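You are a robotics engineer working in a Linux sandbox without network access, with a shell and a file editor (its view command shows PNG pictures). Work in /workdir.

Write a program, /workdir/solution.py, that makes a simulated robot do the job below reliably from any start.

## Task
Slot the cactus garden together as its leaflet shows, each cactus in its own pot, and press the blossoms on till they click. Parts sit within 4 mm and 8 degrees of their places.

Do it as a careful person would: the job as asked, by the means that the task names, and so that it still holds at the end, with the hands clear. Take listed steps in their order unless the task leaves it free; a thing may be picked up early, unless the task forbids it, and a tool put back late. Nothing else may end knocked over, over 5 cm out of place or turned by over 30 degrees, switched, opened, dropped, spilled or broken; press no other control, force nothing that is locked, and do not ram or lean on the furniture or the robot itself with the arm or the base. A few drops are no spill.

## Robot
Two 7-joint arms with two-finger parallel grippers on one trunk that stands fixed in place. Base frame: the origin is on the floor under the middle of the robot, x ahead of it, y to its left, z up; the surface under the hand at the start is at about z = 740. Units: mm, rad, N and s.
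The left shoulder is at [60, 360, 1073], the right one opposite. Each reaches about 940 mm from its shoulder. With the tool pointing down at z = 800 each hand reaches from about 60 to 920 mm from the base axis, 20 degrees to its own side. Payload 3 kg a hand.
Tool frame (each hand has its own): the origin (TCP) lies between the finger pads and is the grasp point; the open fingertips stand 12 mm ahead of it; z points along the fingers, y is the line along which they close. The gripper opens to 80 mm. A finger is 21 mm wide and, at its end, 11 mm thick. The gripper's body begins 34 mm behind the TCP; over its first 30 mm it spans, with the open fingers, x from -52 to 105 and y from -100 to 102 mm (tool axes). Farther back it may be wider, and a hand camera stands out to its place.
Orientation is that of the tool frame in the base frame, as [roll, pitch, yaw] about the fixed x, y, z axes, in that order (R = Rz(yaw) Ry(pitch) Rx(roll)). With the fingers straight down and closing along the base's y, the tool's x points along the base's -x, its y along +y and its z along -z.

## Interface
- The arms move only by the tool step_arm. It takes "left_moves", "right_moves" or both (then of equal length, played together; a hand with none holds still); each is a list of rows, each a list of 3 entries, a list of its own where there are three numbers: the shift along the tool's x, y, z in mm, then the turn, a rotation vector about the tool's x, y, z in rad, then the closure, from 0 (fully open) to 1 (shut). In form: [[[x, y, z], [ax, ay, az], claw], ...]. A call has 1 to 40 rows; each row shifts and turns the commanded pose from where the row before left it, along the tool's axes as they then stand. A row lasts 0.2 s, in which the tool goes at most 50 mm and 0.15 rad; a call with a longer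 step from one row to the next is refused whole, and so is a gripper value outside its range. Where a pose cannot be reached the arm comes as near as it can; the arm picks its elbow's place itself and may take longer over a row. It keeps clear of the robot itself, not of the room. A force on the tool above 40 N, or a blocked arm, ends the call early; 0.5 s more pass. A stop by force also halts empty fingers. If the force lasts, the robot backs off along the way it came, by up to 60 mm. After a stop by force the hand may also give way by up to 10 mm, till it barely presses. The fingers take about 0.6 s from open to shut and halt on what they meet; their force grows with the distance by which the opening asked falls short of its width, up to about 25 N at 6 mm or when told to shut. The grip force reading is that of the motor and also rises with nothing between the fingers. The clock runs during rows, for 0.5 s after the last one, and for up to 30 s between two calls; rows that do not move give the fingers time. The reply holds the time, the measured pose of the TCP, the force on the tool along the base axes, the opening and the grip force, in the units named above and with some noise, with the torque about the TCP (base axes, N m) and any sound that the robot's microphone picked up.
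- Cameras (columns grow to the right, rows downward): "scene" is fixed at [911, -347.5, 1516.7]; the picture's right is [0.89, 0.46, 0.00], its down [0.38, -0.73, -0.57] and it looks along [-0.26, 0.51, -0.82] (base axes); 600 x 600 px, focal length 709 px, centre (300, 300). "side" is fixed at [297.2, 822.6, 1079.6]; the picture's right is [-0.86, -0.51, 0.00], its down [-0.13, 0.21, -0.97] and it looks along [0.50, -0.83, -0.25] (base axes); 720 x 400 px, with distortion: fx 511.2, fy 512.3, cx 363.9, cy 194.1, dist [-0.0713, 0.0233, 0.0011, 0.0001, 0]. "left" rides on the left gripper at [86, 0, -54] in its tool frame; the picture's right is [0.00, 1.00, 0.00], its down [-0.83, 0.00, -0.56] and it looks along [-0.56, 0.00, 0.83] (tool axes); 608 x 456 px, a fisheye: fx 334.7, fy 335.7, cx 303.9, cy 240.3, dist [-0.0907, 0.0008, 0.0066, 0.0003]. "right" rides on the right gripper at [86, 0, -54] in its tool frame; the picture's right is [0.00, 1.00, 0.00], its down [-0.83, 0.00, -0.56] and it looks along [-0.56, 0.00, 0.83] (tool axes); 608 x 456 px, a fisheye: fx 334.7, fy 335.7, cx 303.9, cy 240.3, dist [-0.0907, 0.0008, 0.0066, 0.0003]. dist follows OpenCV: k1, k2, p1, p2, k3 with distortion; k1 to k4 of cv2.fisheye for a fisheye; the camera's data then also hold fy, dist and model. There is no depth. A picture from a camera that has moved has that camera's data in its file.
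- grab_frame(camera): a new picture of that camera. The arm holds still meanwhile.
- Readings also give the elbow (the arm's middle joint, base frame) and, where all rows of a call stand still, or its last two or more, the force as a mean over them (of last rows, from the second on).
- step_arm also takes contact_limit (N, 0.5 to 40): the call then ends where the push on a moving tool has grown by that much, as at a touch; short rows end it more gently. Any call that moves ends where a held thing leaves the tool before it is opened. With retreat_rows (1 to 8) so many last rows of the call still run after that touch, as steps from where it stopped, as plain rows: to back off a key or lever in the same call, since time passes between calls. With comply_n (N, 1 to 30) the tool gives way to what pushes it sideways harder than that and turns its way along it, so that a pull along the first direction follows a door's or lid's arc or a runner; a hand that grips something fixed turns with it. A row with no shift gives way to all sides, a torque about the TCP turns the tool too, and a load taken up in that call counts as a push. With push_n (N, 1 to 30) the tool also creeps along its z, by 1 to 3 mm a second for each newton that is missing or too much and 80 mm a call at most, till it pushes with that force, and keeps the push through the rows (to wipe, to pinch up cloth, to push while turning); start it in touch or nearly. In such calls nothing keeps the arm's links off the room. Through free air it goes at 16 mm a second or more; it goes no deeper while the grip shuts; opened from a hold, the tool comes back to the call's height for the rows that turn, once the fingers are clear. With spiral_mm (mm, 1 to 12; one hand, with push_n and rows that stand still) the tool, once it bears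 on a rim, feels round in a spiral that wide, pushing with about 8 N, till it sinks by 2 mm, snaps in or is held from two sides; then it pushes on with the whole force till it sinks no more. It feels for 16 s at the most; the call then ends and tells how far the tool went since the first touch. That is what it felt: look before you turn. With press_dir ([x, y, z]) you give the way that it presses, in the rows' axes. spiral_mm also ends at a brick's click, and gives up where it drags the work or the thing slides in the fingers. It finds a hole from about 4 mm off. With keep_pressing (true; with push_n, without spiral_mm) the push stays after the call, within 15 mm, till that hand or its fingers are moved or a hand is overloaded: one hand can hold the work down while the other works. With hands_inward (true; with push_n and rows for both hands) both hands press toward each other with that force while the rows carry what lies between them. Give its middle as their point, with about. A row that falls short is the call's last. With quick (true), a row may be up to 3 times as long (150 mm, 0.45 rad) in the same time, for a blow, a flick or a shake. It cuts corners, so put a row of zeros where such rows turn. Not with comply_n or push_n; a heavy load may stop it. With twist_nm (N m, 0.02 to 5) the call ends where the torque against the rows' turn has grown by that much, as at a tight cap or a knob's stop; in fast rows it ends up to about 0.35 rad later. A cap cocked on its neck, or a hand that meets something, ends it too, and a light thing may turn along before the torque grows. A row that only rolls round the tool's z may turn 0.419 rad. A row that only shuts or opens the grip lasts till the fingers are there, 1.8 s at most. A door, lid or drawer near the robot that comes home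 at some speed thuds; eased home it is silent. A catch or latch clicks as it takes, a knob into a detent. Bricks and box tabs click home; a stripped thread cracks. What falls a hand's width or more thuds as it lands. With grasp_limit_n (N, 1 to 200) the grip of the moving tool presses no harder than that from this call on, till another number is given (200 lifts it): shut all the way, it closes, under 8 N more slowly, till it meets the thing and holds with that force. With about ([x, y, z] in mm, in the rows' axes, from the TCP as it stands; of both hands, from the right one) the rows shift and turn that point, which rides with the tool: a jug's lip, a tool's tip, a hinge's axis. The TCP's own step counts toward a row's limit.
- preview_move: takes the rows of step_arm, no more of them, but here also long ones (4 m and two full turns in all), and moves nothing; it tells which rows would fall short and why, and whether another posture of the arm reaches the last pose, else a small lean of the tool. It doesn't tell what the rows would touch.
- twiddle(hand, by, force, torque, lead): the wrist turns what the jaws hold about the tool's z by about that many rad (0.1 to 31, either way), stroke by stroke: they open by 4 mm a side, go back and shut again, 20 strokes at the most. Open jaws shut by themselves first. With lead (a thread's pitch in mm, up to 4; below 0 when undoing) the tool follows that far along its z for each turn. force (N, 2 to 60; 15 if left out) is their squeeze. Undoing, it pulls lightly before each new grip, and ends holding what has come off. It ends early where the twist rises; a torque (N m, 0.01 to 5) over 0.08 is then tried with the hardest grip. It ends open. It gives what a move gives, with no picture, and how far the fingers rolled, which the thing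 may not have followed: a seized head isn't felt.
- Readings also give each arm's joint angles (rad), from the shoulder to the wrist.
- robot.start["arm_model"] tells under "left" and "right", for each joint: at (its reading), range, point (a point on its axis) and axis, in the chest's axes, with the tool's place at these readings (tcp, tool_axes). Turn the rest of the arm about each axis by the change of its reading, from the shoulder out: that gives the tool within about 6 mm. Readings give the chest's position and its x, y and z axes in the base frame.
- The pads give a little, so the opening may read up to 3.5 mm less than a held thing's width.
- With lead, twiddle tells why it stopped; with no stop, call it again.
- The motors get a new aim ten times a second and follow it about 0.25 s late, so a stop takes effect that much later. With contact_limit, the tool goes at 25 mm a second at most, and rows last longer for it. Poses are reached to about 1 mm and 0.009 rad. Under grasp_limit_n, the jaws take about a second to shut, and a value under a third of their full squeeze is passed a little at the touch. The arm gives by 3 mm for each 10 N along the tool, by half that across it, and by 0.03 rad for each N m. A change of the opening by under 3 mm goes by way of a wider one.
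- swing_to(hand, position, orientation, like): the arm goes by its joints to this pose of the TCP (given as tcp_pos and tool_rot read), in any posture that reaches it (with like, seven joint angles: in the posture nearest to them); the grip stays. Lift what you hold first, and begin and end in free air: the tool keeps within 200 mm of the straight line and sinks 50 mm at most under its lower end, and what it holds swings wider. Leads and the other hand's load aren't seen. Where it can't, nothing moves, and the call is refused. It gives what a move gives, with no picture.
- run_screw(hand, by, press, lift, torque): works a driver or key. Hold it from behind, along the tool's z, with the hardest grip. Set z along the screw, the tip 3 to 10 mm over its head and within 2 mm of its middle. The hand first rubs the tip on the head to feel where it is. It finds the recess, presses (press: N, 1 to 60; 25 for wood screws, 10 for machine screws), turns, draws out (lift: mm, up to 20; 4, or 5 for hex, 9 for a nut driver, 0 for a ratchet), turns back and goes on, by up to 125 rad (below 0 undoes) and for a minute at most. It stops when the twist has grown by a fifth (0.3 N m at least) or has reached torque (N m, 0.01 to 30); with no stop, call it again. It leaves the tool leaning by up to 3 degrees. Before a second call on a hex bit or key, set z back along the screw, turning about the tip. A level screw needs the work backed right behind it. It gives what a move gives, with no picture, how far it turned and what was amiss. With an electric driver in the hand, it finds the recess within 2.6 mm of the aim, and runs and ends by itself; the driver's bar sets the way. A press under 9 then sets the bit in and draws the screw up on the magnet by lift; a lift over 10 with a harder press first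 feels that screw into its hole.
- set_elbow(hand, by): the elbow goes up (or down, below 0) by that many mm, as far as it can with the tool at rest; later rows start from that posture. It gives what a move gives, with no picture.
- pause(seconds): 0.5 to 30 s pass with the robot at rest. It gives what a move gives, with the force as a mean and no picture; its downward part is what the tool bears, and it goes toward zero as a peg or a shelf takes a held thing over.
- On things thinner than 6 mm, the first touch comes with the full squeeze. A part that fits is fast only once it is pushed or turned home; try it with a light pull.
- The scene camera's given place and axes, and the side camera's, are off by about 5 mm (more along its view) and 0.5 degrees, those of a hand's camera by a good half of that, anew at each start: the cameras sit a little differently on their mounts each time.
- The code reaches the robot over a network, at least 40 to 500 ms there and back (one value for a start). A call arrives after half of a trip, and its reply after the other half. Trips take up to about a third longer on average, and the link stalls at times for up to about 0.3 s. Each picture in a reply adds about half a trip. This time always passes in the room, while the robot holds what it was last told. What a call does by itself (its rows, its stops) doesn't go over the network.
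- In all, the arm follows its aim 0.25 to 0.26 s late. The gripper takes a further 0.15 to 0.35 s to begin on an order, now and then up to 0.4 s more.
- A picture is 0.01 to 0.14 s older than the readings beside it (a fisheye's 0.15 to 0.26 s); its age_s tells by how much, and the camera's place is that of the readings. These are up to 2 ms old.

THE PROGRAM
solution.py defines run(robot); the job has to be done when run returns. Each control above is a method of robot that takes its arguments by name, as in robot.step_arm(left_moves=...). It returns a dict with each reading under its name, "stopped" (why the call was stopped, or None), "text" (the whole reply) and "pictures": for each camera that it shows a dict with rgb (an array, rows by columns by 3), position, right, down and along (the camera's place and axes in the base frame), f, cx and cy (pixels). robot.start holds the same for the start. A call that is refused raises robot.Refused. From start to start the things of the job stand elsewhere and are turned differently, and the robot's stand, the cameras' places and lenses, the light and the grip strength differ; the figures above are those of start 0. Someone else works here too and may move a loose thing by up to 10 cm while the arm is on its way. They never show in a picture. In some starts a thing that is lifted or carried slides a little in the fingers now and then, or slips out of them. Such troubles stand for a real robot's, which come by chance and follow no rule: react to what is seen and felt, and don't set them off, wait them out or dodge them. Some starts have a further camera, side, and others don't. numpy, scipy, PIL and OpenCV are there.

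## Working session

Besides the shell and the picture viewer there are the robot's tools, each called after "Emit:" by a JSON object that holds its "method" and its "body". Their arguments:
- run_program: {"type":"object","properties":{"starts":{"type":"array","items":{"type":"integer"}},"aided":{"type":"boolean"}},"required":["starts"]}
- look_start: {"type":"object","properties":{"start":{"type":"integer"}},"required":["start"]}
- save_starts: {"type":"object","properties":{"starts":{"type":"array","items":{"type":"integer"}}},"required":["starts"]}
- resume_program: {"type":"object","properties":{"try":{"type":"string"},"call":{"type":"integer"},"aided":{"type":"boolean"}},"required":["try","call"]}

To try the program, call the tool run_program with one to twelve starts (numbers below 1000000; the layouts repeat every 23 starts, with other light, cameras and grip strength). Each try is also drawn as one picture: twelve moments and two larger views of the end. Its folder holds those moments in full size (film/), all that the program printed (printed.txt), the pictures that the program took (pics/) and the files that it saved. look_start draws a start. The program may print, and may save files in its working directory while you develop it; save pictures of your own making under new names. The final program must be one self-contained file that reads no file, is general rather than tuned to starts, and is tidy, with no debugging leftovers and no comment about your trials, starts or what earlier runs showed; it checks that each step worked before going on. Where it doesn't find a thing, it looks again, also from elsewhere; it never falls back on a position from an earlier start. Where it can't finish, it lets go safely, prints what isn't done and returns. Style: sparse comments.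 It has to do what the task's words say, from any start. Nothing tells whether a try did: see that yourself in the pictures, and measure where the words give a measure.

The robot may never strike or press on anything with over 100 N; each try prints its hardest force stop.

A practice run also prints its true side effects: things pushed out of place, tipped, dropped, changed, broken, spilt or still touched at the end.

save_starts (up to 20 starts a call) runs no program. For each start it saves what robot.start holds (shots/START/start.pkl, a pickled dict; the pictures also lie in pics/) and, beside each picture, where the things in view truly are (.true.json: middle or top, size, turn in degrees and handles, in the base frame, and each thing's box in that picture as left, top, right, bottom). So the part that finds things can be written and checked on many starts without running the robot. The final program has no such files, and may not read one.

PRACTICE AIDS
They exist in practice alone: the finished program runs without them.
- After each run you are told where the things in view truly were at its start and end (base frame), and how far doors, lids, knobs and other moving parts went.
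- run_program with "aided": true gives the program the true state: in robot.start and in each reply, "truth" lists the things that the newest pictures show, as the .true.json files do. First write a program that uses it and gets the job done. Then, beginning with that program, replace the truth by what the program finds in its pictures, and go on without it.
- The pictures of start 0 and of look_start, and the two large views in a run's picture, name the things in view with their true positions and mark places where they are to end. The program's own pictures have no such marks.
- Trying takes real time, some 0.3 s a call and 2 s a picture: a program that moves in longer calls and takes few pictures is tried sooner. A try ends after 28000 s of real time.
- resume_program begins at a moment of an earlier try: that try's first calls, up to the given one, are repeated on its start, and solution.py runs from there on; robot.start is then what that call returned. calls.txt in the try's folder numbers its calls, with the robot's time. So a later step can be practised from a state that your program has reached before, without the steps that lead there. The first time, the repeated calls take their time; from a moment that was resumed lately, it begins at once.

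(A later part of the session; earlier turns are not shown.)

```bash
cd /workdir; cat src/e_cell.py src/f_survey.py
```

```text
# ---------------------------------------------------------------- the workplace

TABLE = 740.0
STANDING = np.r_[6, 6, 0.4, np.radians([0.3, 0.3, 6])]
LEANING = np.r_[6, 6, 0.6, np.radians([0.5, 3, 6])]
AT_REST = np.r_[2.5, 2.5, 0.4, np.radians([0.2, 0.2, 2])]
PLAY = np.r_[0.8, 0.8, 0.3, np.radians([0.5, 1.5, 1.5])]
RACKS = {"fence": "fence block", "broad": "broad rack", "sign": "broad rack", "pegged": "pegged rack", "blossom": "pegged rack"}
CACTI = {"round": "blue", "tall": "orange", "paddle": "cream"}


class Space:
    """Distances from the things on the table."""

    def __init__(self, things, table):
        self.points, self.table = np.vstack([act(t.pose, t.shape.hull) for t in things]), table

    def room(self, T, boxes):
        local = act(inv(T), self.points)
        near = np.all((local > boxes[:, 0].min(0) - 30) & (local < boxes[:, 1].max(0) + 30), 1)
        lowest = (boxes * T[2, :3]).min(1).sum(1).min() + T[2, 3]
        return min(distance_to_boxes(local[near], boxes), lowest - self.table, 30)


def apart(a, b):
    return (np.linalg.norm(a[:, None, :3] - b[:, :3], axis=2) - a[:, None, 3] - b[:, 3]).min()


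class Cell:
    """Both arms and what is known of the things round them."""

    def __init__(self, robot):
        self.robot = robot
        self.arms = [Arm(robot, "left"), Arm(robot, "right")]
        self.things, self.table, self.wall = {}, TABLE, shift(2000)

    @property
    def scene(self):
        return list(self.things.values())

    def other(self, arm):
        return self.arms[arm is self.arms[0]]

    def space(self, *without):
        return Space([t for t in self.scene if t not in without and t.carrier not in self.arms], self.table)

    def wall_room(self, spheres):
        return -(act(inv(self.wall), spheres[:, :3])[:, 0] + spheres[:, 3]).max()

    def rest(self, arm):
        """A place for the idle hand, before its own shoulder or as near to that as the wall allows."""
        for angle in range(10, -60, -5):
            T = shift(*arm.shoulder) @ turn("z", angle * arm.sign) @ shift(370, 0, -60) @ DOWN
            if arm.slack(T) and self.wall_room(arm.spheres(T)) > 70:
                break
        return T

    def picture(self, arm, data=None):
        data = data or self.robot.grab_frame(camera=arm.side)["pictures"][arm.side]
        return Picture(data, [arm.link, arm.mount], arm.white, [(a.pose, a.boxes) for a in self.arms])

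    def view(self, arm, target, azimuth, elevation, distance):
        """The hand's pose whose camera looks at the target from that direction."""
        camera = (shift(*target) @ turn("z", azimuth) @ turn("y", 90 + elevation) @ turn("z", 90)
                  @ shift(z=-distance))
        return camera @ inv(arm.mount.pose)

    def routes(self, arm, goal):
        """Yields lists of poses that lead to the goal clear of the things and the other arm, low ones first."""
        space, spheres, boxes = self.space(), self.other(arm).spheres(), arm.boxes
        start, joints, checked = arm.pose, arm.joints, {}
        grip = inv(start) @ arm.held.pose if arm.held else None
        error = start - joints.frames(arm.angles)[2]

        def margins(q, T):
            room, own = space.room(T, boxes), joints.spheres(q)
            if arm.held:
                room = min(room, space.room(T @ grip, arm.held.shape.boxes))
                load = act(T @ grip, arm.held.shape.hull[::10])
                own = np.vstack([own, np.c_[load, np.zeros(len(load))]])
            return np.array([room, apart(own, spheres), self.wall_room(own)])

        def clear(A, B):
            a, b = arm.angles if A is start else joints.posture(A), joints.posture(B)
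            if a is None or b is None:
                return False
            n = int(gap(A, B)[0] / 10 + np.abs(b - a).max() / 0.06) + 1
            for f in np.random.default_rng(0).permutation(n) / n + 1 / n:
                q = a + f * (b - a)
                T = joints.frames(q)[2] + (A is start) * (1 - f) * error
                eased = [least + 0.15 * np.linalg.norm(T[:2, 3] - place) for place, least in tight]
                if (T[2, 3] < min(A[2, 3], B[2, 3]) - 40 or np.linalg.norm((T - A - f * (B - A))[:3, 3]) > 170
                        or (margins(q, T) < np.min(eased + [(15, 20, 30)], 0)).any()):
                    return False
            return True

        if not arm.slack(goal):
            return
        tight = [(T[:2, 3], margins(q, T) - 2) for q, T in ((arm.angles, start), (joints.posture(goal), goal))]
        options, rest = [[]], self.rest(arm)
        for pull, height in itertools.product((0, 80, 180), range(820, 1120, 20)):
            if height > min(start[2, 3], goal[2, 3]) + 10:
                ends = [shift(*unit((arm.shoulder - T[:3, 3]) * (1, 1, 0)) * pull) @ raised(T, max(0, height - T[2, 3]))
                        for T in (start, goal)]
                options += [ends[1:], ends[:1], ends] + [[ends[0], rest, ends[1]]] * (height > 1040)
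        for option in options:
            way = [start] + [T for T in option if min(gap(T, start)[0], gap(T, goal)[0]) > 5] + [goal]
            keys = [np.r_[A, B].tobytes() for A, B in zip(way, way[1:])]
            if all(checked[k] if k in checked else checked.setdefault(k, clear(A, B))
                   for k, A, B in zip(keys, way, way[1:])):
                yield way[1:]

    def travel(self, arm, goal):
        for skip in (0, 4, 12):
            way = next(itertools.islice(self.routes(arm, goal), skip, None), None)
            if way is None:
                break
            if all(arm.swing(T) for T in way):
                return True
        return False

    def park(self, arm):
        if gap(arm.pose, self.rest(arm))[0] > 20 and not self.travel(arm, self.rest(arm)):
            raise Trouble("the %s hand finds no way out" % arm.side)

    def look(self, arm, target, azimuth, elevation, distance):
        """A picture from about that direction, in a list that is empty if the arm can't get there."""
        T = self.view(arm, target, azimuth, elevation, distance)
        for _ in range(20):
            if arm.slack(T) < 8:
                T = shift(*unit((arm.shoulder - T[:3, 3]) * (1, 1, 0)) * 12) @ T
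        T = raised(T, max(0, self.table + 175 - T[2, 3]))
        usable = arm.slack(T) >= 8 and min(self.space().room(T, arm.boxes), self.wall_room(arm.spheres(T))) > 25
        return [self.picture(arm)] if usable and self.travel(arm, T) else []

    def fit(self, pictures, things, mounts=False):
        links = [t.carrier.slip if t.carrier in self.arms else t.link for t in things]
        hands = [p.chain[0] for p in pictures] + [t.carrier.link for t in things if t.carrier in self.arms]
        extra = list(dict.fromkeys(hands)) + [a.mount for a in self.arms if mounts]
        return refine(pictures, things, self.scene, links + extra)[:len(things)]

    def try_places(self, pictures, thing, places, sigma):
        """Fits the thing from each of the places; returns (quality, pose), the best first."""
        results = []
        others = [t for t in self.scene if t is not thing]
        for pose in places:
            thing.put(pose, sigma)
            if np.ptp(thing.shape.hull, axis=0).max() > 150:
                align(pictures, [thing], others + [thing], thing.link, sigma * (1.5, 1.5, 0.5, 0.1, 0.1, 0.4), 30)
            align(pictures, [thing], others + [thing], thing.link, sigma * 0.5)
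            refine(pictures, [thing], others + [thing], [thing.link], (3, 2))
            colour = colour_match(pictures, thing.shape, thing.pose[None])[0]
            results.append((np.sqrt(max(colour, 0) * agreement(pictures, thing, others + [thing])[0]), thing.pose))
        return sorted(results, key=lambda r: -r[0])

    def find(self, pictures, thing, centre, extent, rest, sigma=STANDING, least=0.25, turns=(0,)):
        """Searches the pictures for the thing round the centre and enters it where it's found."""
        centre = shift(*centre[:2, 3], self.table) @ turn("z", heading(centre))
        twins = [t.pose[:3, 3] for t in self.scene if t.shape is thing.shape and t is not thing]
        hits = [(T, score) for T, score in search(pictures, thing.shape, centre, extent, rest)
                if score > 0.1 and all(np.linalg.norm(T[:3, 3] - p) > 20 for p in twins)]
        places = [T @ turn("z", a) for T, score in hits for a in turns if score > 0.6 * hits[0][1]]
        before = thing.pose
        results = self.try_places(pictures, thing, places, sigma)
        found = bool(results) and results[0][0] > least
        if not found or results[0][0] < 0.4: log("find", thing.name, [round(float(r[0]), 2) for r in results], results[0][1][:3, 3] if results else None)
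        thing.put(results[0][1] if found else before)
        if found:
            self.things[thing.name] = thing
        return found


class Survey(Cell):
    # target (back, out), azimuth (outward), elevation, distance
    VIEWS = [((0, 40), -70, 55, 270), ((0, 0), -115, 62, 260), ((0, 40), 0, 78, 250),
             ((10, 110), -15, 38, 310), ((60, 200), 45, 58, 290), ((110, 270), 5, 72, 290),
             ((0, 120), 75, 45, 290)]

    def find_board(self):
        board = Thing("base", board_shape())
        pictures = [self.picture(a, self.robot.start["pictures"][a.side]) for a in self.arms]
        for attempt in range(4):
            if self.find(pictures, board, shift(650), (280, 550), np.eye(4), np.r_[8, 8, 3, STANDING[3:]]):
                break
            pictures = []
            for arm in self.arms:
                arm.move(shift(480 + 40 * attempt, arm.sign * (330 - 50 * attempt), 1100) @ DOWN)
                pictures.append(self.picture(arm))
        else:
            raise Trouble("the garden base is not to be seen")
        if board.pose[:2, 0] @ board.pose[:2, 3] < 0:
            board.link.set(board.pose @ turn("z", 180))
        self.find_leaflets(pictures, board)
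        return board

    def find_leaflets(self, pictures, board):
        """The leaflets stand in a row behind the base, with the wall right behind them."""
        along, up = spaced(-200, 200, 16), spaced(20, 130, 8)
        inside, outside = (np.vstack([lattice([d], along, [0]), lattice(up, [d - 210, 210 - d], [0])]) for d in (4, -5))
        garden, lean = shift(*board.pose[:2, 3], self.table + 4) @ turn("z", heading(board.pose)), turn("y", -60)
        rows = np.array([garden @ turn("z", a) @ shift(x) for a, x in lattice(spaced(-8, 8, 0.7), spaced(110, 190, 2))])
        row = rows[brighter(pictures, inside[:len(along)], outside[:len(along)], rows @ lean).argmax()]
        offsets = spaced(-800, 800, 3)
        poses = np.array([row @ shift(y=y) @ lean for y in offsets])
        score = brighter(pictures, inside, outside, poses)
        for i in range(2):
            best = score.argmax()
            log("leaflet", poses[best][:3, 3], heading(row), score[best])
            self.things["leaflet %d" % i] = Thing("leaflet", leaflet_shape(), poses[best])
            score[np.abs(offsets - offsets[best]) < 420] = -1
        self.wall = row @ shift(195)

    def survey(self):
        board, pictures = self.find_board(), []
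        for arm in self.arms:
            self.park(self.other(arm))
            for (back, out), azimuth, elevation, distance in self.VIEWS:
                target = act(board.pose, np.array([back, out * arm.sign, 16]))
                pictures += self.look(arm, target, heading(board.pose) + azimuth * arm.sign, elevation, distance)
        self.calibrate(pictures, board)
        self.find_leaflets(pictures, board)
        self.find_kit(pictures)
        self.fit(pictures, [t for t in self.scene if len(t.shape.edges)], mounts=True)
        self.table = board.pose[2, 3]
        for arm in self.arms:
            arm.mount.set(arm.mount.pose)
        for name, thing in self.things.items():
            rack = self.things.get(RACKS.get(name.split()[0])) if name not in RACKS.values() else None
            thing.put(thing.pose, PLAY if rack else AT_REST, rack)
        return pictures

    def calibrate(self, pictures, board):
        """Finds how the cameras sit on the hands, from the base seen in many ways."""
        board.link.sigma = np.r_[10, 10, 2, np.radians([0.1, 0.1, 5])]
        board.link.set(shift(*board.pose[:2, 3], TABLE) @ turn("z", heading(board.pose)))
        for arm in self.arms:
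            own = [p for p in pictures if p.chain[1] is arm.mount]
            align(own, [board], self.scene, board.link, np.r_[4, 4, 1, 1e-4, 1e-4, 0.01])
            align(own, [board], self.scene, arm.mount, spread(2.5, 0.3))
            links = [board.link, arm.mount] + [p.chain[0] for p in own]
            refine(own, [board], self.scene, links, (8, 6, 4, 2))
        self.fit(pictures, [board], mounts=True)
        self.table = board.pose[2, 3]
        turned = self.try_places(pictures, board, [board.pose, board.pose @ turn("z", 180)], STANDING)
        board.link.set(turned[0][1])

    def find_kit(self, pictures):
        garden = self.things["base"].pose
        level = np.eye(4)
        for name, size in (("fence block", (36, 230, 16)), ("broad rack", (210, 80, 22)),
                           ("pegged rack", (170, 116, 22))):
            self.find(pictures, Thing(name, block_shape(*size)), garden, (190, 400), level)
        self.find(pictures, Thing("fence", plate_shape("fence", "white", 10)), self.things["fence block"].pose, (5, 5), shift(z=6), LEANING)
        for kind, cactus in itertools.product(("broad", "pegged"), CACTI):
            name = kind + " " + cactus
            self.find(pictures, Thing(name, plate_shape(name, cactus, 24)), self.things[kind + " rack"].pose, (110, 60), shift(z=4), LEANING)
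        self.find(pictures, Thing("sign", plate_shape("sign", "yellow", 10)), self.things["broad rack"].pose, (110, 60), shift(z=12), LEANING)
        blossom = blossom_shape()
        for i in range(3):
            self.find(pictures, Thing("blossom %d" % i, blossom), self.things["pegged rack"].pose, (90, 70), shift(z=22), turns=(0, 30))
        for colour in POCKETS:
            self.find(pictures, Thing(colour + " pot", pot_shape(colour)), garden @ shift(50), (220, 450), level, turns=(0, 90))
```

```bash
cd /workdir; cat src/g_jobs.py src/h_work.py
```

```text
# ---------------------------------------------------------------- the leaflet's steps

ACROSS = np.outer([0, 0.6, -0.6, 1.2, -1.2, 0.3, -0.3, 0.9, -0.9, 1.7, -1.7], X)
AROUND = 1.3 * np.array([(0, 0, 0), (1, 0, 0), (-1, 0, 0), (0, 1, 0), (0, -1, 0), (1, 1, 0), (-1, -1, 0), (1, -1, 0), (-1, 1, 0)])


class Job:
    """One part to be put in one place.

    seat: its pose on the host when done; depth: how far it slides in;
    grasps: hand poses on the part, each with the width between the pads and a cost;
    endings: poses on the seat at which it may be let go, each with a cost."""

    def __init__(self, part, host, seat, depth, grasps, turns=(0, 180), endings=((np.eye(4), 0),)):
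        self.part, self.host, self.seat, self.depth = part, host, seat, depth
        self.turns, self.endings, self.stops, self.lead = turns, endings, [], None
        self.offsets = ACROSS if part.shape.mask is not None else AROUND
        body = hand_boxes(80)[:6]
        self.grasps = [g for g in grasps if distance_to_boxes(act(inv(g[0]), part.shape.hull), body) > 3]


def grasps_on(height, width, yaws, tilts, cost=0.0):
    return [(shift(z=height) @ turn("z", yaw) @ turn("y", tilt) @ DOWN, width, cost + abs(tilt) / 10)
            for yaw in yaws for tilt in tilts]


def height_of(thing):
    return thing.shape.boxes[:, 1, 2].max()


TILTS = (0, 8, -8, 15, -15, 22, -22, 30, -30)
SLOT_DEPTH, POCKET_DEPTH, POT_DEPTH, PEG = 10.0, 6.0, 26.0, 9.0


def fence_job(things):
    seat = shift(SLOT_OFFSET, 0, BOARD[2] - SLOT_DEPTH)
    job = Job(things["fence"], things["base"], seat, SLOT_DEPTH, grasps_on(43, PLY, (90, -90), TILTS))
    job.lead = shift(y=-98) @ turn("x", 2) @ shift(y=98)
    return job


def pot_job(things, colour):
    seat = shift(0, POCKETS[colour], BOARD[2] - POCKET_DEPTH)
    grasps = [g for width, yaws in ((POT[1], (0, 180)), (POT[0], (90, -90))) for low, cost in ((4, 0), (-2, 2))
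              for g in grasps_on(POT[2] - low, width, yaws, TILTS + (38, -38, 45, -45), cost)]
    endings = [(np.eye(4), 0)] + [
        (shift(y=side * POT_FOOT[1] / 2) @ turn("x", -side * roll) @ shift(y=-side * POT_FOOT[1] / 2), 2 + roll / 3)
        for roll in (5, 9, 13) for side in (1, -1)]
    job = Job(things[colour + " pot"], things["base"], seat, POCKET_DEPTH, grasps, endings=endings)
    spots = [shift(x, y, BOARD[2]) for x in (-8, -24) for y in (44, -44)]
    spots += [shift(96, y) for y in range(-120, 121, 30)]
    job.stops = [Job(job.part, job.host, spot @ turn("z", a), 0, grasps) for spot in spots for a in (0, 90)]
    return job


def broad_job(things, cactus):
    part = things["broad " + cactus]
    grasps = grasps_on(height_of(part) - 16, PLY, (90, -90), TILTS)
    grasps += grasps_on(height_of(part) - 9, PLY, (90, -90), TILTS, 1.5)
    return Job(part, things[CACTI[cactus] + " pot"], shift(z=POT[2] - POT_DEPTH), POT_DEPTH, grasps)


def pegged_job(things, cactus):
    part, broad = things["pegged " + cactus], things["broad " + cactus]
    grasps = grasps_on(height_of(part) - 9, PLY, (90, -90), TILTS)
    endings = [(shift(z=early), early / 10) for early in (12, 15, 18, 21)]
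    return Job(part, broad, turn("z", 90), height_of(broad), grasps, endings=endings)


def blossom_job(things, name, cactus):
    host = things["pegged " + cactus]
    seat = shift(z=height_of(host) - PEG) @ turn("z", 90)
    grasps = grasps_on(16, 22, range(30, 360, 60), TILTS) + grasps_on(16, 25, range(0, 360, 60), TILTS, 2)
    return Job(things[name], host, seat, PEG, grasps, range(0, 360, 60))


def sign_job(things):
    seat = shift(-SLOT_OFFSET, 0, BOARD[2] - SLOT_DEPTH)
    grasps = [(shift(z=28) @ turn("y", -tilt) @ turn("z", yaw) @ DOWN, 66, tilt / 20)
              for tilt in range(30, 66, 2) for yaw in (0, 180)]
    return Job(things["sign"], things["base"], seat, SLOT_DEPTH, grasps, (0,))


class Plan:
    def __init__(self, job, arm, grasp, width, seat, ending, cost):
        self.job, self.arm, self.grasp, self.width = job, arm, grasp, width
        self.seat, self.ending, self.cost = seat, ending, cost


def release_opening(width, ending):
    return min(80, width + 8 + 1.3 * gap(ending, np.eye(4))[1])


class Planner:
    """Chooses hand, grasp and way of letting go for one part."""

    def __init__(self, cell, part):
        self.cell, self.part, self.space, self.rated = cell, part, cell.space(part), {}

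    def rating(self, arm, T, opening, rise):
        key = (arm.side, np.round(T, 3).tobytes(), opening)
        if key not in self.rated:
            slack, room = arm.slack(T) and min(arm.slack(T), arm.slack(raised(T, rise))), 0
            if slack > 0 and self.cell.wall_room(arm.spheres(T)) > 15:
                room, boxes = 12, hand_boxes(opening)
                for h in (0, 12, 25, 45):
                    room = min(room, self.space.room(raised(T, h), boxes)) if room > 1.5 else 0
            self.rated[key] = 20 / room + 20 / (min(slack, 25) + 3) - 2 if room > 1.5 else np.inf
        return self.rated[key]

    def direct(self, job, start=None, limit=np.inf):
        best = Plan(job, None, None, None, None, None, limit)
        start = self.part.pose if start is None else start
        for arm, (grasp, width, cost) in itertools.product(self.cell.arms, job.grasps):
            if cost < best.cost:
                cost += self.rating(arm, start @ grasp, min(width + 11, 80), 60)
            for angle, (ending, extra) in itertools.product(job.turns, job.endings):
                if cost + extra < best.cost:
                    seat = job.seat @ turn("z", angle)
                    total = cost + extra + self.rating(arm, job.host.pose @ seat @ ending @ grasp,
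                                                       release_opening(width, ending), job.depth + 25)
                    if total < best.cost:
                        best = Plan(job, arm, grasp, width, seat, ending, total)
        return best if best.arm else None

    def plan(self, job):
        """The plan for the job, or for setting the part down nearer first where that's better."""
        best = self.direct(job)
        around = Space([t for t in self.cell.scene if t not in (self.part, job.host)], -np.inf)
        for stop in job.stops:
            there = stop.host.pose @ stop.seat
            limit = best.cost - 8 if best else np.inf
            if limit > 0 and around.room(there, self.part.shape.boxes) > 8:
                second = self.direct(job, there, limit)
                first = second and self.direct(stop, limit=limit - second.cost)
                if first:
                    first.cost += second.cost + 8
                    best = first
        return best


# ---------------------------------------------------------------- handling the parts

IN_HAND = np.r_[2, 0.3, 2, np.radians([0.7, 2.5, 0.7])]
LET_GO = np.r_[2, 2, 3, np.radians([3, 4, 3])]


def ancestors(thing):
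    return [thing] + (ancestors(thing.carrier) if isinstance(thing.carrier, Thing) else [])


class Builder(Survey):
    def viewpoints(self, arm, groups, poses, axis):
        """Hand poses whose camera sees each group of points, clear of the other hand's poses; the best first."""
        other, space, boxes = self.other(arm), self.space(), arm.boxes
        spheres = np.vstack([other.spheres()] + [other.spheres(T) for T in poses if other.slack(T)])
        centre, points = np.mean([g.mean(0) for g in groups], 0), np.vstack(groups)
        rated = []
        for azimuth, elevation, distance in lattice(range(0, 360, 20), (20, 30, 42, 58), (170, 215, 270, 340)):
            T = self.view(arm, centre, azimuth, elevation, distance)
            if arm.slack(T) < 10:
                continue
            own = arm.spheres(T)
            if apart(own, spheres) > 25 and self.wall_room(own) > 30 and space.room(T, boxes) > 20:
                camera = T @ arm.mount.pose
                seen = ~hidden(camera[:3, 3], points, [(other.pose, other.boxes), (T, boxes)], self.scene)
                shares = [s.mean() for s in np.split(seen, np.cumsum([len(g) for g in groups])[:-1])]
                along = 0.4 + 0.6 * abs(camera[:3, 2] @ axis)
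                rated.append((np.prod(shares) ** (1 / len(shares)) * along / distance, T))
        return [T for _, T in sorted(rated, key=lambda r: -r[0])]

    def watch(self, arm, things, place, axis, poses=()):
        """Brings the arm's camera to where it sees the things near that place, if it can along the axis."""
        groups = []
        for thing in things:
            points = act(thing.pose, thing.shape.edges[:, :3])
            distance = np.linalg.norm(points - place, axis=1)
            near = points[distance < max(45, np.sort(distance)[20])]
            groups.append(near[::len(near) // 40 + 1])
        return any(self.travel(arm, T) for T in self.viewpoints(arm, groups, list(poses), axis)[:24:2])

    def track(self, pictures, *things):
        """Updates the things, and what they stand on, from pictures taken near them."""
        for thing in things:
            if thing.carrier in self.arms:
                align(pictures, [thing], self.scene, thing.carrier.slip, thing.carrier.slip.sigma * 0.7)
                continue
            family = ancestors(thing)
            align(pictures, family, self.scene, family[-1].link, family[-1].link.sigma * 0.7)
            for member in family[-2::-1]:
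                align(pictures, [member], self.scene, member.link, member.link.sigma * 0.7)
        everything = [t for thing in things for t in ancestors(thing)]
        sigma = self.fit(pictures, list(dict.fromkeys(everything)))
        for thing in everything:
            if not thing.carrier:
                thing.link.set(thing.link.pose)
        keep(self, pictures)
        return sigma

    def pick(self, plan):
        arm, part = plan.arm, plan.job.part
        self.park(self.other(arm))
        arm.grip(80)
        T, before = part.pose @ plan.grasp, part.pose
        pictures = [self.picture(arm)] if self.watch(arm, [part], T[:3, 3], T[:3, 1]) else []
        self.track(pictures, part)
        arm.grip(min(plan.width + 11, 80))
        if not self.travel(arm, raised(part.pose @ plan.grasp, 55)):
            raise Trouble("no way to the " + part.name)
        pictures.append(self.picture(arm))
        self.track(pictures, part)
        log(" pick", between(before, part.pose) * DEG, [agreement([p], part, self.scene)[0].round(2).item() for p in pictures])
        T = part.pose @ plan.grasp
        arm.move(raised(T, 30))
        if not arm.move(T, 5, contact_limit=6):
            raise Trouble("the fingers met something at the " + part.name)
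        arm.run([T] * 2)
        arm.grip(0)
        log(" width", arm.width, arm.force)
        if abs(arm.width + 0.7 - plan.width) > 3:
            raise Trouble("missed the " + part.name)
        arm.held, arm.slip = part, Link(np.eye(4), IN_HAND)
        part.put(arm.pose @ inv(plan.grasp), carrier=arm)
        if not arm.move(shift(*part.pose[:3, 2] * 25) @ arm.pose, 5, contact_limit=10):
            raise Trouble("the %s sticks" % part.name)
        arm.move(raised(arm.pose, 25), 20)

    def aim(self, plan, height, lead=None):
        """The hand's pose that holds the part so high over its seat."""
        job, attitude = plan.job, plan.ending if lead is None else lead
        return job.host.pose @ plan.seat @ shift(z=height) @ attitude @ inv(job.part.pose) @ plan.arm.pose

    def place(self, plan):
        job, arm, observer = plan.job, plan.arm, self.other(plan.arm)
        entry = job.depth - plan.ending[2, 3]
        if not self.travel(arm, self.aim(plan, entry + 20)):
            raise Trouble("no way to the place of the " + job.part.name)
        place = act(job.host.pose @ plan.seat, job.depth * Z)
        poses = [raised(arm.pose, h) for h in (60, -entry / 2, -entry - 20)]
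        watching = self.watch(observer, [job.part, job.host], place, arm.pose[:3, 1], poses)
        for height in (entry + 5, entry + 3):
            pictures = [self.picture(a) for a in [arm] + [observer] * watching]
            sigma = self.track(pictures, job.part, job.host)
            log(" slip", between(np.eye(4), arm.slip.pose) * DEG, "+-", sigma[0][:3],
                "off", between(job.host.pose @ plan.seat, job.part.pose) * DEG,
                np.array([agreement(pictures, t, self.scene)[0] for t in (job.part, job.host)]))
            arm.move(self.aim(plan, height, job.lead), 10)
        mark(self, "hover " + job.part.name, plan)
        self.insert(plan)
        if "blossom" in job.part.name:
            goal = self.aim(plan, 0)
            for force in (6, 10, 14, 18, 22):
                arm.move(raised(goal, -12), 1.0, contact_limit=force)
                log(" press", force, (arm.reading - goal)[:3, 3], arm.force, sound(arm))
                if "click" in arm.reply["text"]:
                    break
        self.release(plan)

    def insert(self, plan):
        """Lowers the part; where it meets an edge on the way, it tries a little to each side."""
        job, arm = plan.job, plan.arm
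        axes, start = (job.host.pose @ plan.seat)[:3, :3], arm.pose
        ends = [self.aim(plan, 1, job.lead)] * (job.lead is not None) + [self.aim(plan, -3)]
        for offset in job.offsets:
            sunk = max(0, (start - arm.pose)[:3, 3] @ axes[:, 2] - 2.5)
            above = shift(*axes @ (offset - sunk * Z)) @ start
            way = [shift(*axes[:, 2] * 2.5) @ arm.pose, above, above] if offset.any() else [start]
            for T in ends:
                way += straight(way[-1], shift(*axes @ offset) @ T, 1.2, 0.004)
            arm.run(way, contact_limit=4)
            left = (arm.reading - ends[-1])[:3, 3] @ axes[:, 2] - 3
            log(" insert", offset[:2], left, bool(arm.reply["stopped"]), sound(arm))
            if left < 2.5 or "blossom" in job.part.name:
                return True
        return False

    def release(self, plan):
        job, arm = plan.job, plan.arm
        arm.grip(release_opening(plan.width, plan.ending))
        arm.held = None
        job.part.put(job.host.pose @ plan.seat, LET_GO, job.host)
        arm.move(raised(arm.pose, 50), 10)
        pictures = [self.picture(a) for a in self.arms]
        self.track(pictures, job.part)
        log(" placed", between(job.host.pose @ plan.seat, job.part.pose) * DEG, agreement(pictures, job.part, self.scene))
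        job.part.link.mean, job.part.link.sigma = plan.seat, PLAY

    def install(self, job):
        plan = Planner(self, job.part).plan(job)
        log(job.part.name, describe(plan, self))
        self.pick(plan)
        self.place(plan)
        return plan.job is job
```

```bash
cd /workdir; cat exp/dbg.py exp/e6.py tools/build.sh tools/dev.py tools/offline.py tools/show.py; cat /tmp/t5.py; ls runs; ls shots/0
```

```text
import pickle, time, os, traceback
np.set_printoptions(precision=2, suppress=True, linewidth=200)
DEG = np.r_[1, 1, 1, 57.3, 57.3, 57.3]
CALLS = [0]
def log(*a):
    print(*[round(float(x), 2) if isinstance(x, (float, np.floating)) else np.array(x, float) if isinstance(x, tuple) else x for x in a])
TRUE = {'base': 'garden base', 'fence': 'picket fence', 'sign': 'yellow sign'}
def true_name(n):
    if n.startswith(('broad', 'pegged')) and 'rack' not in n: return n + ' cactus half'
    if n.startswith('blossom'): return 'pink blossom'
    return TRUE.get(n, n)
def compare(cell, truth, names=None):
    out = []
    for t in cell.scene:
        c = [x for x in truth if x['name'] == true_name(t.name)]
        if not c or names and t.name not in names: continue
        h = t.shape.boxes[:, 1, 2].max()
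        p = act(t.pose, np.array([0, 0, h / 2]))
        x = min(c, key=lambda x: np.linalg.norm(p - x['centre']))
        m = 60 if 'blossom' in t.name else 180
        out.append('%s %s %.1f%s' % (t.name, np.round(p - x['centre'], 1), (heading(t.pose) - x['yaw'] - 90 + m / 2) % m - m / 2, ' tilt %d' % x['tilt'] if x['tilt'] else ''))
    print('; '.join(out))
_shapes = {}
def shape_for(n):
    if n.startswith(('blossom', 'leaflet')): n = n.split()[0]
    if n not in _shapes:
        _shapes[n] = (board_shape() if n == 'base' else leaflet_shape() if n == 'leaflet' else block_shape(36, 230, 16) if n == 'fence block'
            else block_shape(210, 80, 22) if n == 'broad rack' else block_shape(170, 116, 22) if n == 'pegged rack'
            else plate_shape(n, 'white', 10) if n == 'fence' else plate_shape(n, 'yellow', 10) if n == 'sign' else blossom_shape() if n == 'blossom'
            else pot_shape(n.split()[0]) if n.endswith('pot') else plate_shape(n, n.split()[1], 24))
    return _shapes[n]
def link_state(l): return (l.pose, l.mean, l.sigma)
def link_from(s):
    l = Link(s[1], s[2]); l.pose = s[0]; return l
def state_of(cell):
    key = {id(t): n for n, t in cell.things.items()}
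    key.update({id(a): a.side for a in cell.arms})
    return dict(things={n: (link_state(t.link), key.get(id(t.carrier))) for n, t in cell.things.items()},
                arms=[dict(link=link_state(a.link), slip=link_state(a.slip), mount=link_state(a.mount), opening=a.opening, held=key.get(id(a.held)),
                           reply={k: v for k, v in a.reply.items() if k != 'pictures'}) for a in cell.arms],
                table=cell.table, wall=cell.wall, call=CALLS[0])
def restore(cell, s):
    cell.things = {n: Thing(n, shape_for(n)) for n in s['things']}
    by = dict(cell.things, left=cell.arms[0], right=cell.arms[1])
    for n, (l, c) in s['things'].items():
        cell.things[n].link, cell.things[n].carrier = link_from(l), by.get(c)
    for a, d in zip(cell.arms, s['arms']):
        a.link, a.slip, a.mount, a.opening, a.held, a.reply = link_from(d['link']), link_from(d['slip']), link_from(d['mount']), d['opening'], by.get(d['held']), d['reply']
    cell.table, cell.wall = s['table'], s['wall']
def mark(cell, name, plan=None):
    s = state_of(cell); s['name'] = name
    if plan: s['plan'] = dict(arm=plan.arm.side, grasp=plan.grasp, width=plan.width, seat=plan.seat, ending=plan.ending, stop=plan.job.depth == 0)
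    pickle.dump(s, open('mark_%04d.pkl' % CALLS[0], 'wb'))
    print('#%d %s t=%.0f cpu=%.0f' % (CALLS[0], name, max(a.reply['t'] for a in cell.arms), time.process_time()))
def keep(cell, pictures):
    s = state_of(cell)
    s['pics'] = [dict(data={k: v for k, v in p.data.items()}, hand=link_state(p.chain[0]), now=any(p.chain[0] is a.link for a in cell.arms), arm=int(p.chain[1] is cell.arms[1].mount), hands=p.hands) for p in pictures]
    pickle.dump(s, open('fit_%04d.pkl' % CALLS[0], 'wb'))
class Counted:
    def __init__(s, robot, start=None):
        s.robot, s.Refused, s.start, s.last, s.truth = robot, robot.Refused, start or robot.start, None, robot.start.get('truth')
        pickle.dump(s.start, open('start.pkl', 'wb'))
    def __getattr__(s, name):
        def call(**k):
            CALLS[0] += 1
            s.last = r = getattr(s.robot, name)(**k)
            s.truth = r.get('truth') or s.truth
            with open('replies.txt', 'a') as f:
                rows = k.get('left_moves') or k.get('right_moves') or []
                f.write('%d %s %s n=%d %s\n   %s\n' % (CALLS[0], name, 'L' if 'left_moves' in k else 'R' if 'right_moves' in k else '', len(rows), {a: b for a, b in k.items() if 'moves' not in a}, r['text'].replace('\n', ' | ')))
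            return r
        return call
def resumed(robot, folder, call, cls=None):
    start = pickle.load(open('/workdir/runs/%s/start.pkl' % folder, 'rb'))
    cell = (cls or Builder)(Counted(robot, start))
    f = '/workdir/runs/%s/mark_%04d.pkl' % (folder, call)
    s = pickle.load(open(f if os.path.exists(f) else f.replace('mark_', 'fit_'), 'rb'))
    restore(cell, s); CALLS[0] = call
    return cell, s
def plan_from(cell, job, s):
    p = s['plan']
    return Plan(job, cell.arms[p['arm'] == 'right'], p['grasp'], p['width'], p['seat'], p['ending'], 0)
def describe(p, c):
    if p is None: return 'NONE'
    job = p.job
    T = job.host.pose @ p.seat @ p.ending @ p.grasp; sp = c.space(job.part)
    r0 = min(sp.room(raised(job.part.pose @ p.grasp, h), hand_boxes(min(80, p.width + 11))) for h in (0, 12, 25, 45)); r1 = min(sp.room(raised(T, h), hand_boxes(release_opening(p.width, p.ending))) for h in (0, 12, 25, 45))
    return '%s w%d t%d y%d e%d/%d r%d,%d s%d,%d c%.0f' % (p.arm.side[0], p.width, np.degrees(np.arccos(-T[2, 2])), heading(T @ DOWN), gap(p.ending, np.eye(4))[1], p.ending[2, 3], r0, r1, p.arm.slack(job.part.pose @ p.grasp), p.arm.slack(T), p.cost) + (' @%s' % job.seat[:3, 3].astype(int) if job.depth == 0 else '')
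def sound(arm):
    return ' '.join(l for l in arm.reply['text'].split('\n') if not l.startswith(('left', 'right', 'chest', 't:', 'stopped', 'truth')))[:200]
def groups_of(th):
    return [[fence_job(th)], [pot_job(th, x) for x in ('blue', 'cream', 'orange')], [broad_job(th, x) for x in ('tall', 'paddle', 'round')],
            [pegged_job(th, x) for x in ('tall', 'paddle', 'round')], [blossom_job(th, 'blossom %d' % i, x) for i, x in enumerate(CACTI)], [sign_job(th)]]
def run(robot):
    c = Builder(Counted(robot))
    keep(c, c.survey())
    compare(c, robot.start['truth'])
    mark(c, 'surveyed')
    for g in groups_of(c.things):
        for job in g:
            while not c.install(job): pass
            compare(c, c.robot.truth, [job.part.name, 'base'])
            mark(c, job.part.name + ' done')
#!/bin/bash
# build.sh [extra files]: solution.py = src/*.py + extras
cd /workdir; cat src/*.py "$@" > solution.py; python3 -c "import ast;ast.parse(open('solution.py').read())" && wc -l solution.py
import sys, json, glob, pickle, time
sys.path.insert(0,'/workdir/tools')
import numpy as np, cv2
np.set_printoptions(precision=2, suppress=True, linewidth=200)
for f in sorted(glob.glob('/workdir/src/*.py')):
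    exec(compile(open(f).read(), f, 'exec'))
from mont import mont
import cam as camtool
from truth import truth
def cam_pose(d):
    T=np.eye(4); T[:3,:4]=np.column_stack([d['right'],d['down'],d['along'],d['position']])
    u,_,v=np.linalg.svd(T[:3,:3]); T[:3,:3]=u@v
    return T
def overlay(pic, things, scene, scale=3, crop=None, gain=1.5, reach=3):
    im=np.clip(pic.data['rgb'][:,:,::-1].astype(np.float32)*gain,0,255).astype(np.uint8)
    im=cv2.resize(im,None,fx=scale,fy=scale,interpolation=cv2.INTER_CUBIC)
    alluv=[]
    for s in sightings([pic],things,scene,reach):
        f,v=s.match(np.zeros(s.count),1.0)
        alluv.append(s.uv)
        for uv,val in zip(s.uv,v):
            c=(0,255,0) if val>0.35 else (0,255,255) if val>0.12 else (0,0,255)
            cv2.circle(im,tuple(np.rint(((uv+0.5)*scale-0.5)*16).astype(int)),16 if scale>1.5 else 8,c,-1,cv2.LINE_AA,4)
    if crop=='auto' and alluv:
        a=np.vstack(alluv); crop=(max(0,int(a[:,0].min())-15),max(0,int(a[:,1].min())-15),int(a[:,0].max())+15,int(a[:,1].max())+15)
    if crop and crop!='auto': im=im[int(crop[1]*scale):int(crop[3]*scale),int(crop[0]*scale):int(crop[2]*scale)]
    return im
exec(open('/workdir/exp/dbg.py').read())
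class Fake:
    Refused=Exception
    def __init__(s,f):
        s.start=pickle.load(open(f,'rb')); s.start.setdefault('arm_model',pickle.load(open('/workdir/runs/017_start0/start.pkl','rb'))['arm_model'])
def load_fit(folder, call):
    c=Builder(Fake(f'/workdir/runs/{folder}/start.pkl'))
    s=pickle.load(open(f'/workdir/runs/{folder}/fit_{call:04d}.pkl','rb')); restore(c,s)
    pics=[Picture(p['data'],[c.arms[p['arm']].link if p['now'] else link_from(p['hand']),c.arms[p['arm']].mount],c.arms[p['arm']].white,p['hands']) for p in s['pics']]
    return c,pics
def load_mark(folder, call):
    c=Builder(Fake(f'/workdir/runs/{folder}/start.pkl'))
    s=pickle.load(open(f'/workdir/runs/{folder}/mark_{call:04d}.pkl','rb')); restore(c,s)
    return c,s
exec(open('/workdir/tools/dev.py').read())
def fake_cell(n, cls=None):
    c=(cls or Builder)(Fake(f'/workdir/shots/{n}/start.pkl')); T={}
    for t in truth(n): T.setdefault(t['name'],[]).append(t)
    def P(t):
        lean=t['tilt']
        return shift(*t['centre'])@turn('z',t['yaw']+90)@turn('y',lean if 'pegged tall' in t['name'] else 0)@shift(z=-t['size'][2]/2)
    for name in ['base','fence','sign']+[k+' '+x for k in ('broad','pegged') for x in CACTI]+[x+' pot' for x in POCKETS]:
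        if true_name(name) in T: c.things[name]=Thing(name,shape_for(name),P(T[true_name(name)][0]))
        else: print('missing',name)
    sh=blossom_shape()
    for i,t in enumerate(T['pink blossom']): c.things['blossom %d'%i]=Thing('blossom %d'%i,sh,P(t)@turn('z',-90))
    c.things['fence block']=Thing('fence block',shape_for('fence block'),c.things['fence'].pose@shift(z=-6))
    c.things['broad rack']=Thing('broad rack',shape_for('broad rack'),c.things['broad paddle'].pose@shift(-25,0,-4))
    c.things['pegged rack']=Thing('pegged rack',shape_for('pegged rack'),c.things['pegged paddle'].pose@turn('z',-90)@shift(-50,0,-4))
    pics=[c.picture(a,c.robot.start['pictures'][a.side]) for a in c.arms]
    c.find_leaflets(pics,c.things['base'])
    return c
exec(open('/workdir/tools/dev.py').read())
# show.py folder call names(comma) scale [crop radius]
c,pics=load_fit(sys.argv[1],int(sys.argv[2]))
things=[c.things[n] for n in sys.argv[3].split(',')]
sc=float(sys.argv[4]) if len(sys.argv)>4 else 1.5
ims=[]
for p in pics:
    crop=None
    if len(sys.argv)>5:
        r=int(sys.argv[5]); z=float(sys.argv[6]) if len(sys.argv)>6 else 10
        uv=p.project(act(inv(p.pose)@things[0].pose,np.array([[0,0,z]])))[0][0]
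        crop=(max(0,uv[0]-r),max(0,uv[1]-r),max(0,uv[0]-r)+2*r,max(0,uv[1]-r)+2*r)
    ims.append(overlay(p,things,c.scene,sc,crop,gain=1.3))
mont(ims,2,1,'/workdir/v/a.png')
exec(open('/workdir/tools/offline.py').read())
def log(*a): pass
for n in map(int,sys.argv[1:]):
    c=fake_cell(n); th=c.things; t0=time.time()
    groups=[[fence_job(th)],[pot_job(th,x) for x in ('blue','cream','orange')],[broad_job(th,x) for x in ('tall','paddle','round')],[pegged_job(th,x) for x in ('tall','paddle','round')],[blossom_job(th,'blossom %d'%i,x) for i,x in enumerate(CACTI)],[sign_job(th)]]
    out=[]
    for g in groups:
        while g:
            ps=[(Planner(c,j.part).plan(j),j) for j in g]
            ps=[(p.cost+(15 if j.part.name=='orange pot' else 0),i,p,j) for i,(p,j) in enumerate(ps) if p]
            if not ps:
                out.append('NONE '+str([j.part.name for j in g]))
                for j in g: j.part.link.set(j.host.pose@j.seat)
                break
            _,_,p,j=min(ps)
            if p.cost>9 or len(sys.argv)==2: out.append(j.part.name+': '+describe(p,c))
            j.part.link.set(p.job.host.pose@p.seat)
            if p.job is j: g.remove(j)
            if len(out)>12: break
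    print(n,'%.0fs'%(time.time()-t0),' | '.join(out),flush=True)
003_start0
004_start0
005_start0
006_start0
007_start0
008_start0
009_start0
010_start0
011_start10
011_start14
011_start3
011_start7
012_start0
013_start0
014_start0
015_start0
016_start0
017_start0
018_start0
pics
start.pkl
```

```bash
cd /workdir; export OMP_NUM_THREADS=1 OPENBLAS_NUM_THREADS=1; (python3 /tmp/t5.py 0 1 2 3 4 5 6 7 8 9 10 11 > /tmp/o1.txt 2>&1 & python3 /tmp/t5.py 12 13 14 15 16 17 18 19 20 21 22 > /tmp/o2.txt 2>&1; wait); cat /tmp/o1.txt /tmp/o2.txt; ls shots/0/pics
```

```text
0 41s NONE ['cream pot'] | sign: l w66 t53 y180 e0/0 r4,2 s3,21 c14
1 47s blue pot: r w53 t8 y0 e0/0 r2,4 s12,14 c14 | cream pot: l w53 t17 y1 e9/3 r12,9 s18,45 c10 | NONE ['orange pot'] | sign: r w66 t53 y180 e0/0 r3,2 s15,21 c13
2 46s NONE ['blue pot', 'orange pot'] | sign: r w66 t53 y180 e0/0 r4,2 s32,15 c12
3 27s NONE ['blue pot'] | sign: l w66 t51 y177 e0/0 r3,2 s3,29 c17
4 32s cream pot: r w53 t15 y1 e0/0 r5,4 s19,51 c10 | NONE ['orange pot'] | sign: r w66 t53 y-179 e0/0 r4,2 s22,39 c12
5 35s NONE ['blue pot', 'orange pot'] | sign: r w66 t51 y180 e0/0 r4,2 s19,22 c12
6 34s NONE ['blue pot', 'cream pot'] | NONE ['sign']
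7 37s cream pot: r w53 t17 y2 e9/3 r7,4 s12,51 c12 | NONE ['orange pot'] | sign: l w66 t53 y-179 e0/0 r4,2 s23,19 c13
8 32s cream pot: r w53 t15 y1 e4/2 r4,9 s13,52 c11 | NONE ['blue pot'] | sign: r w66 t53 y-179 e0/0 r4,2 s35,13 c13
9 29s NONE ['blue pot'] | blossom 1: r w25 t8 y-59 e0/0 r2,10 s54,29 c9 | sign: r w66 t53 y-179 e0/0 r4,2 s36,38 c12
10 42s cream pot: r w53 t17 y-133 e9/3 r16,8 s57,24 c10 | NONE ['blue pot'] | sign: r w66 t53 y-135 e0/0 r4,2 s7,31 c15
11 42s cream pot: l w53 t17 y3 e9/3 r8,9 s12,36 c11 | NONE ['blue pot', 'orange pot'] | sign: r w66 t53 y-178 e0/0 r4,2 s38,38 c12
12 23s cream pot: l w53 t19 y1 e13/5 r12,6 s18,45 c12 | sign: r w66 t53 y180 e0/0 r4,2 s25,21 c13
13 49s blue pot: r w53 t15 y1 e13/5 r15,7 s26,32 c11 | NONE ['cream pot', 'orange pot'] | sign: r w66 t53 y-178 e0/0 r4,2 s24,18 c13
14 29s cream pot: l w53 t12 y-1 e9/3 r10,8 s19,45 c10 | blue pot: r w45 t8 y178 e0/0 r4,14 s20,28 c15 @[-24  44  16] | sign: l w66 t51 y178 e0/0 r4,2 s4,33 c16
15 26s NONE ['blue pot'] | sign: r w66 t53 y-177 e0/0 r4,2 s30,10 c14
16 41s orange pot: l w53 t0 y0 e0/0 r1,8 s17,47 c11 | NONE ['blue pot'] | sign: r w66 t53 y180 e0/0 r4,2 s20,45 c14
17 45s blue pot: l w53 t19 y-1 e13/5 r9,6 s15,56 c13 | NONE ['orange pot'] | sign: r w66 t53 y180 e0/0 r3,2 s17,45 c13
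18 25s blue pot: r w53 t15 y179 e13/5 r13,3 s23,12 c14 | sign: r w66 t53 y179 e0/0 r4,2 s42,17 c13
19 72s cream pot: l w53 t12 y-1 e9/3 r4,8 s11,47 c12 | blue pot: r w45 t21 y178 e0/0 r8,13 s29,42 c23 @[-24  44  16] | blue pot: l w53 t13 y178 e13/5 r6,7 s55,51 c12 | NONE ['orange pot'] | sign: r w66 t51 y178 e0/0 r3,2 s6,46 c13
20 40s NONE ['orange pot'] | sign: r w66 t53 y180 e0/0 r4,2 s36,17 c13
21 25s blue pot: l w53 t19 y-3 e13/5 r6,6 s6,56 c15 | sign: r w66 t53 y178 e0/0 r4,2 s15,38 c13
22 26s NONE ['orange pot'] | sign: r w66 t53 y176 e0/0 r4,2 s36,21 c13
000_left.json
000_left.png
000_left.true.json
000_right.json
000_right.png
000_right.true.json
000_scene.json
000_scene.png
000_scene.true.json
000_side.json
000_side.png
000_side.true.json
```

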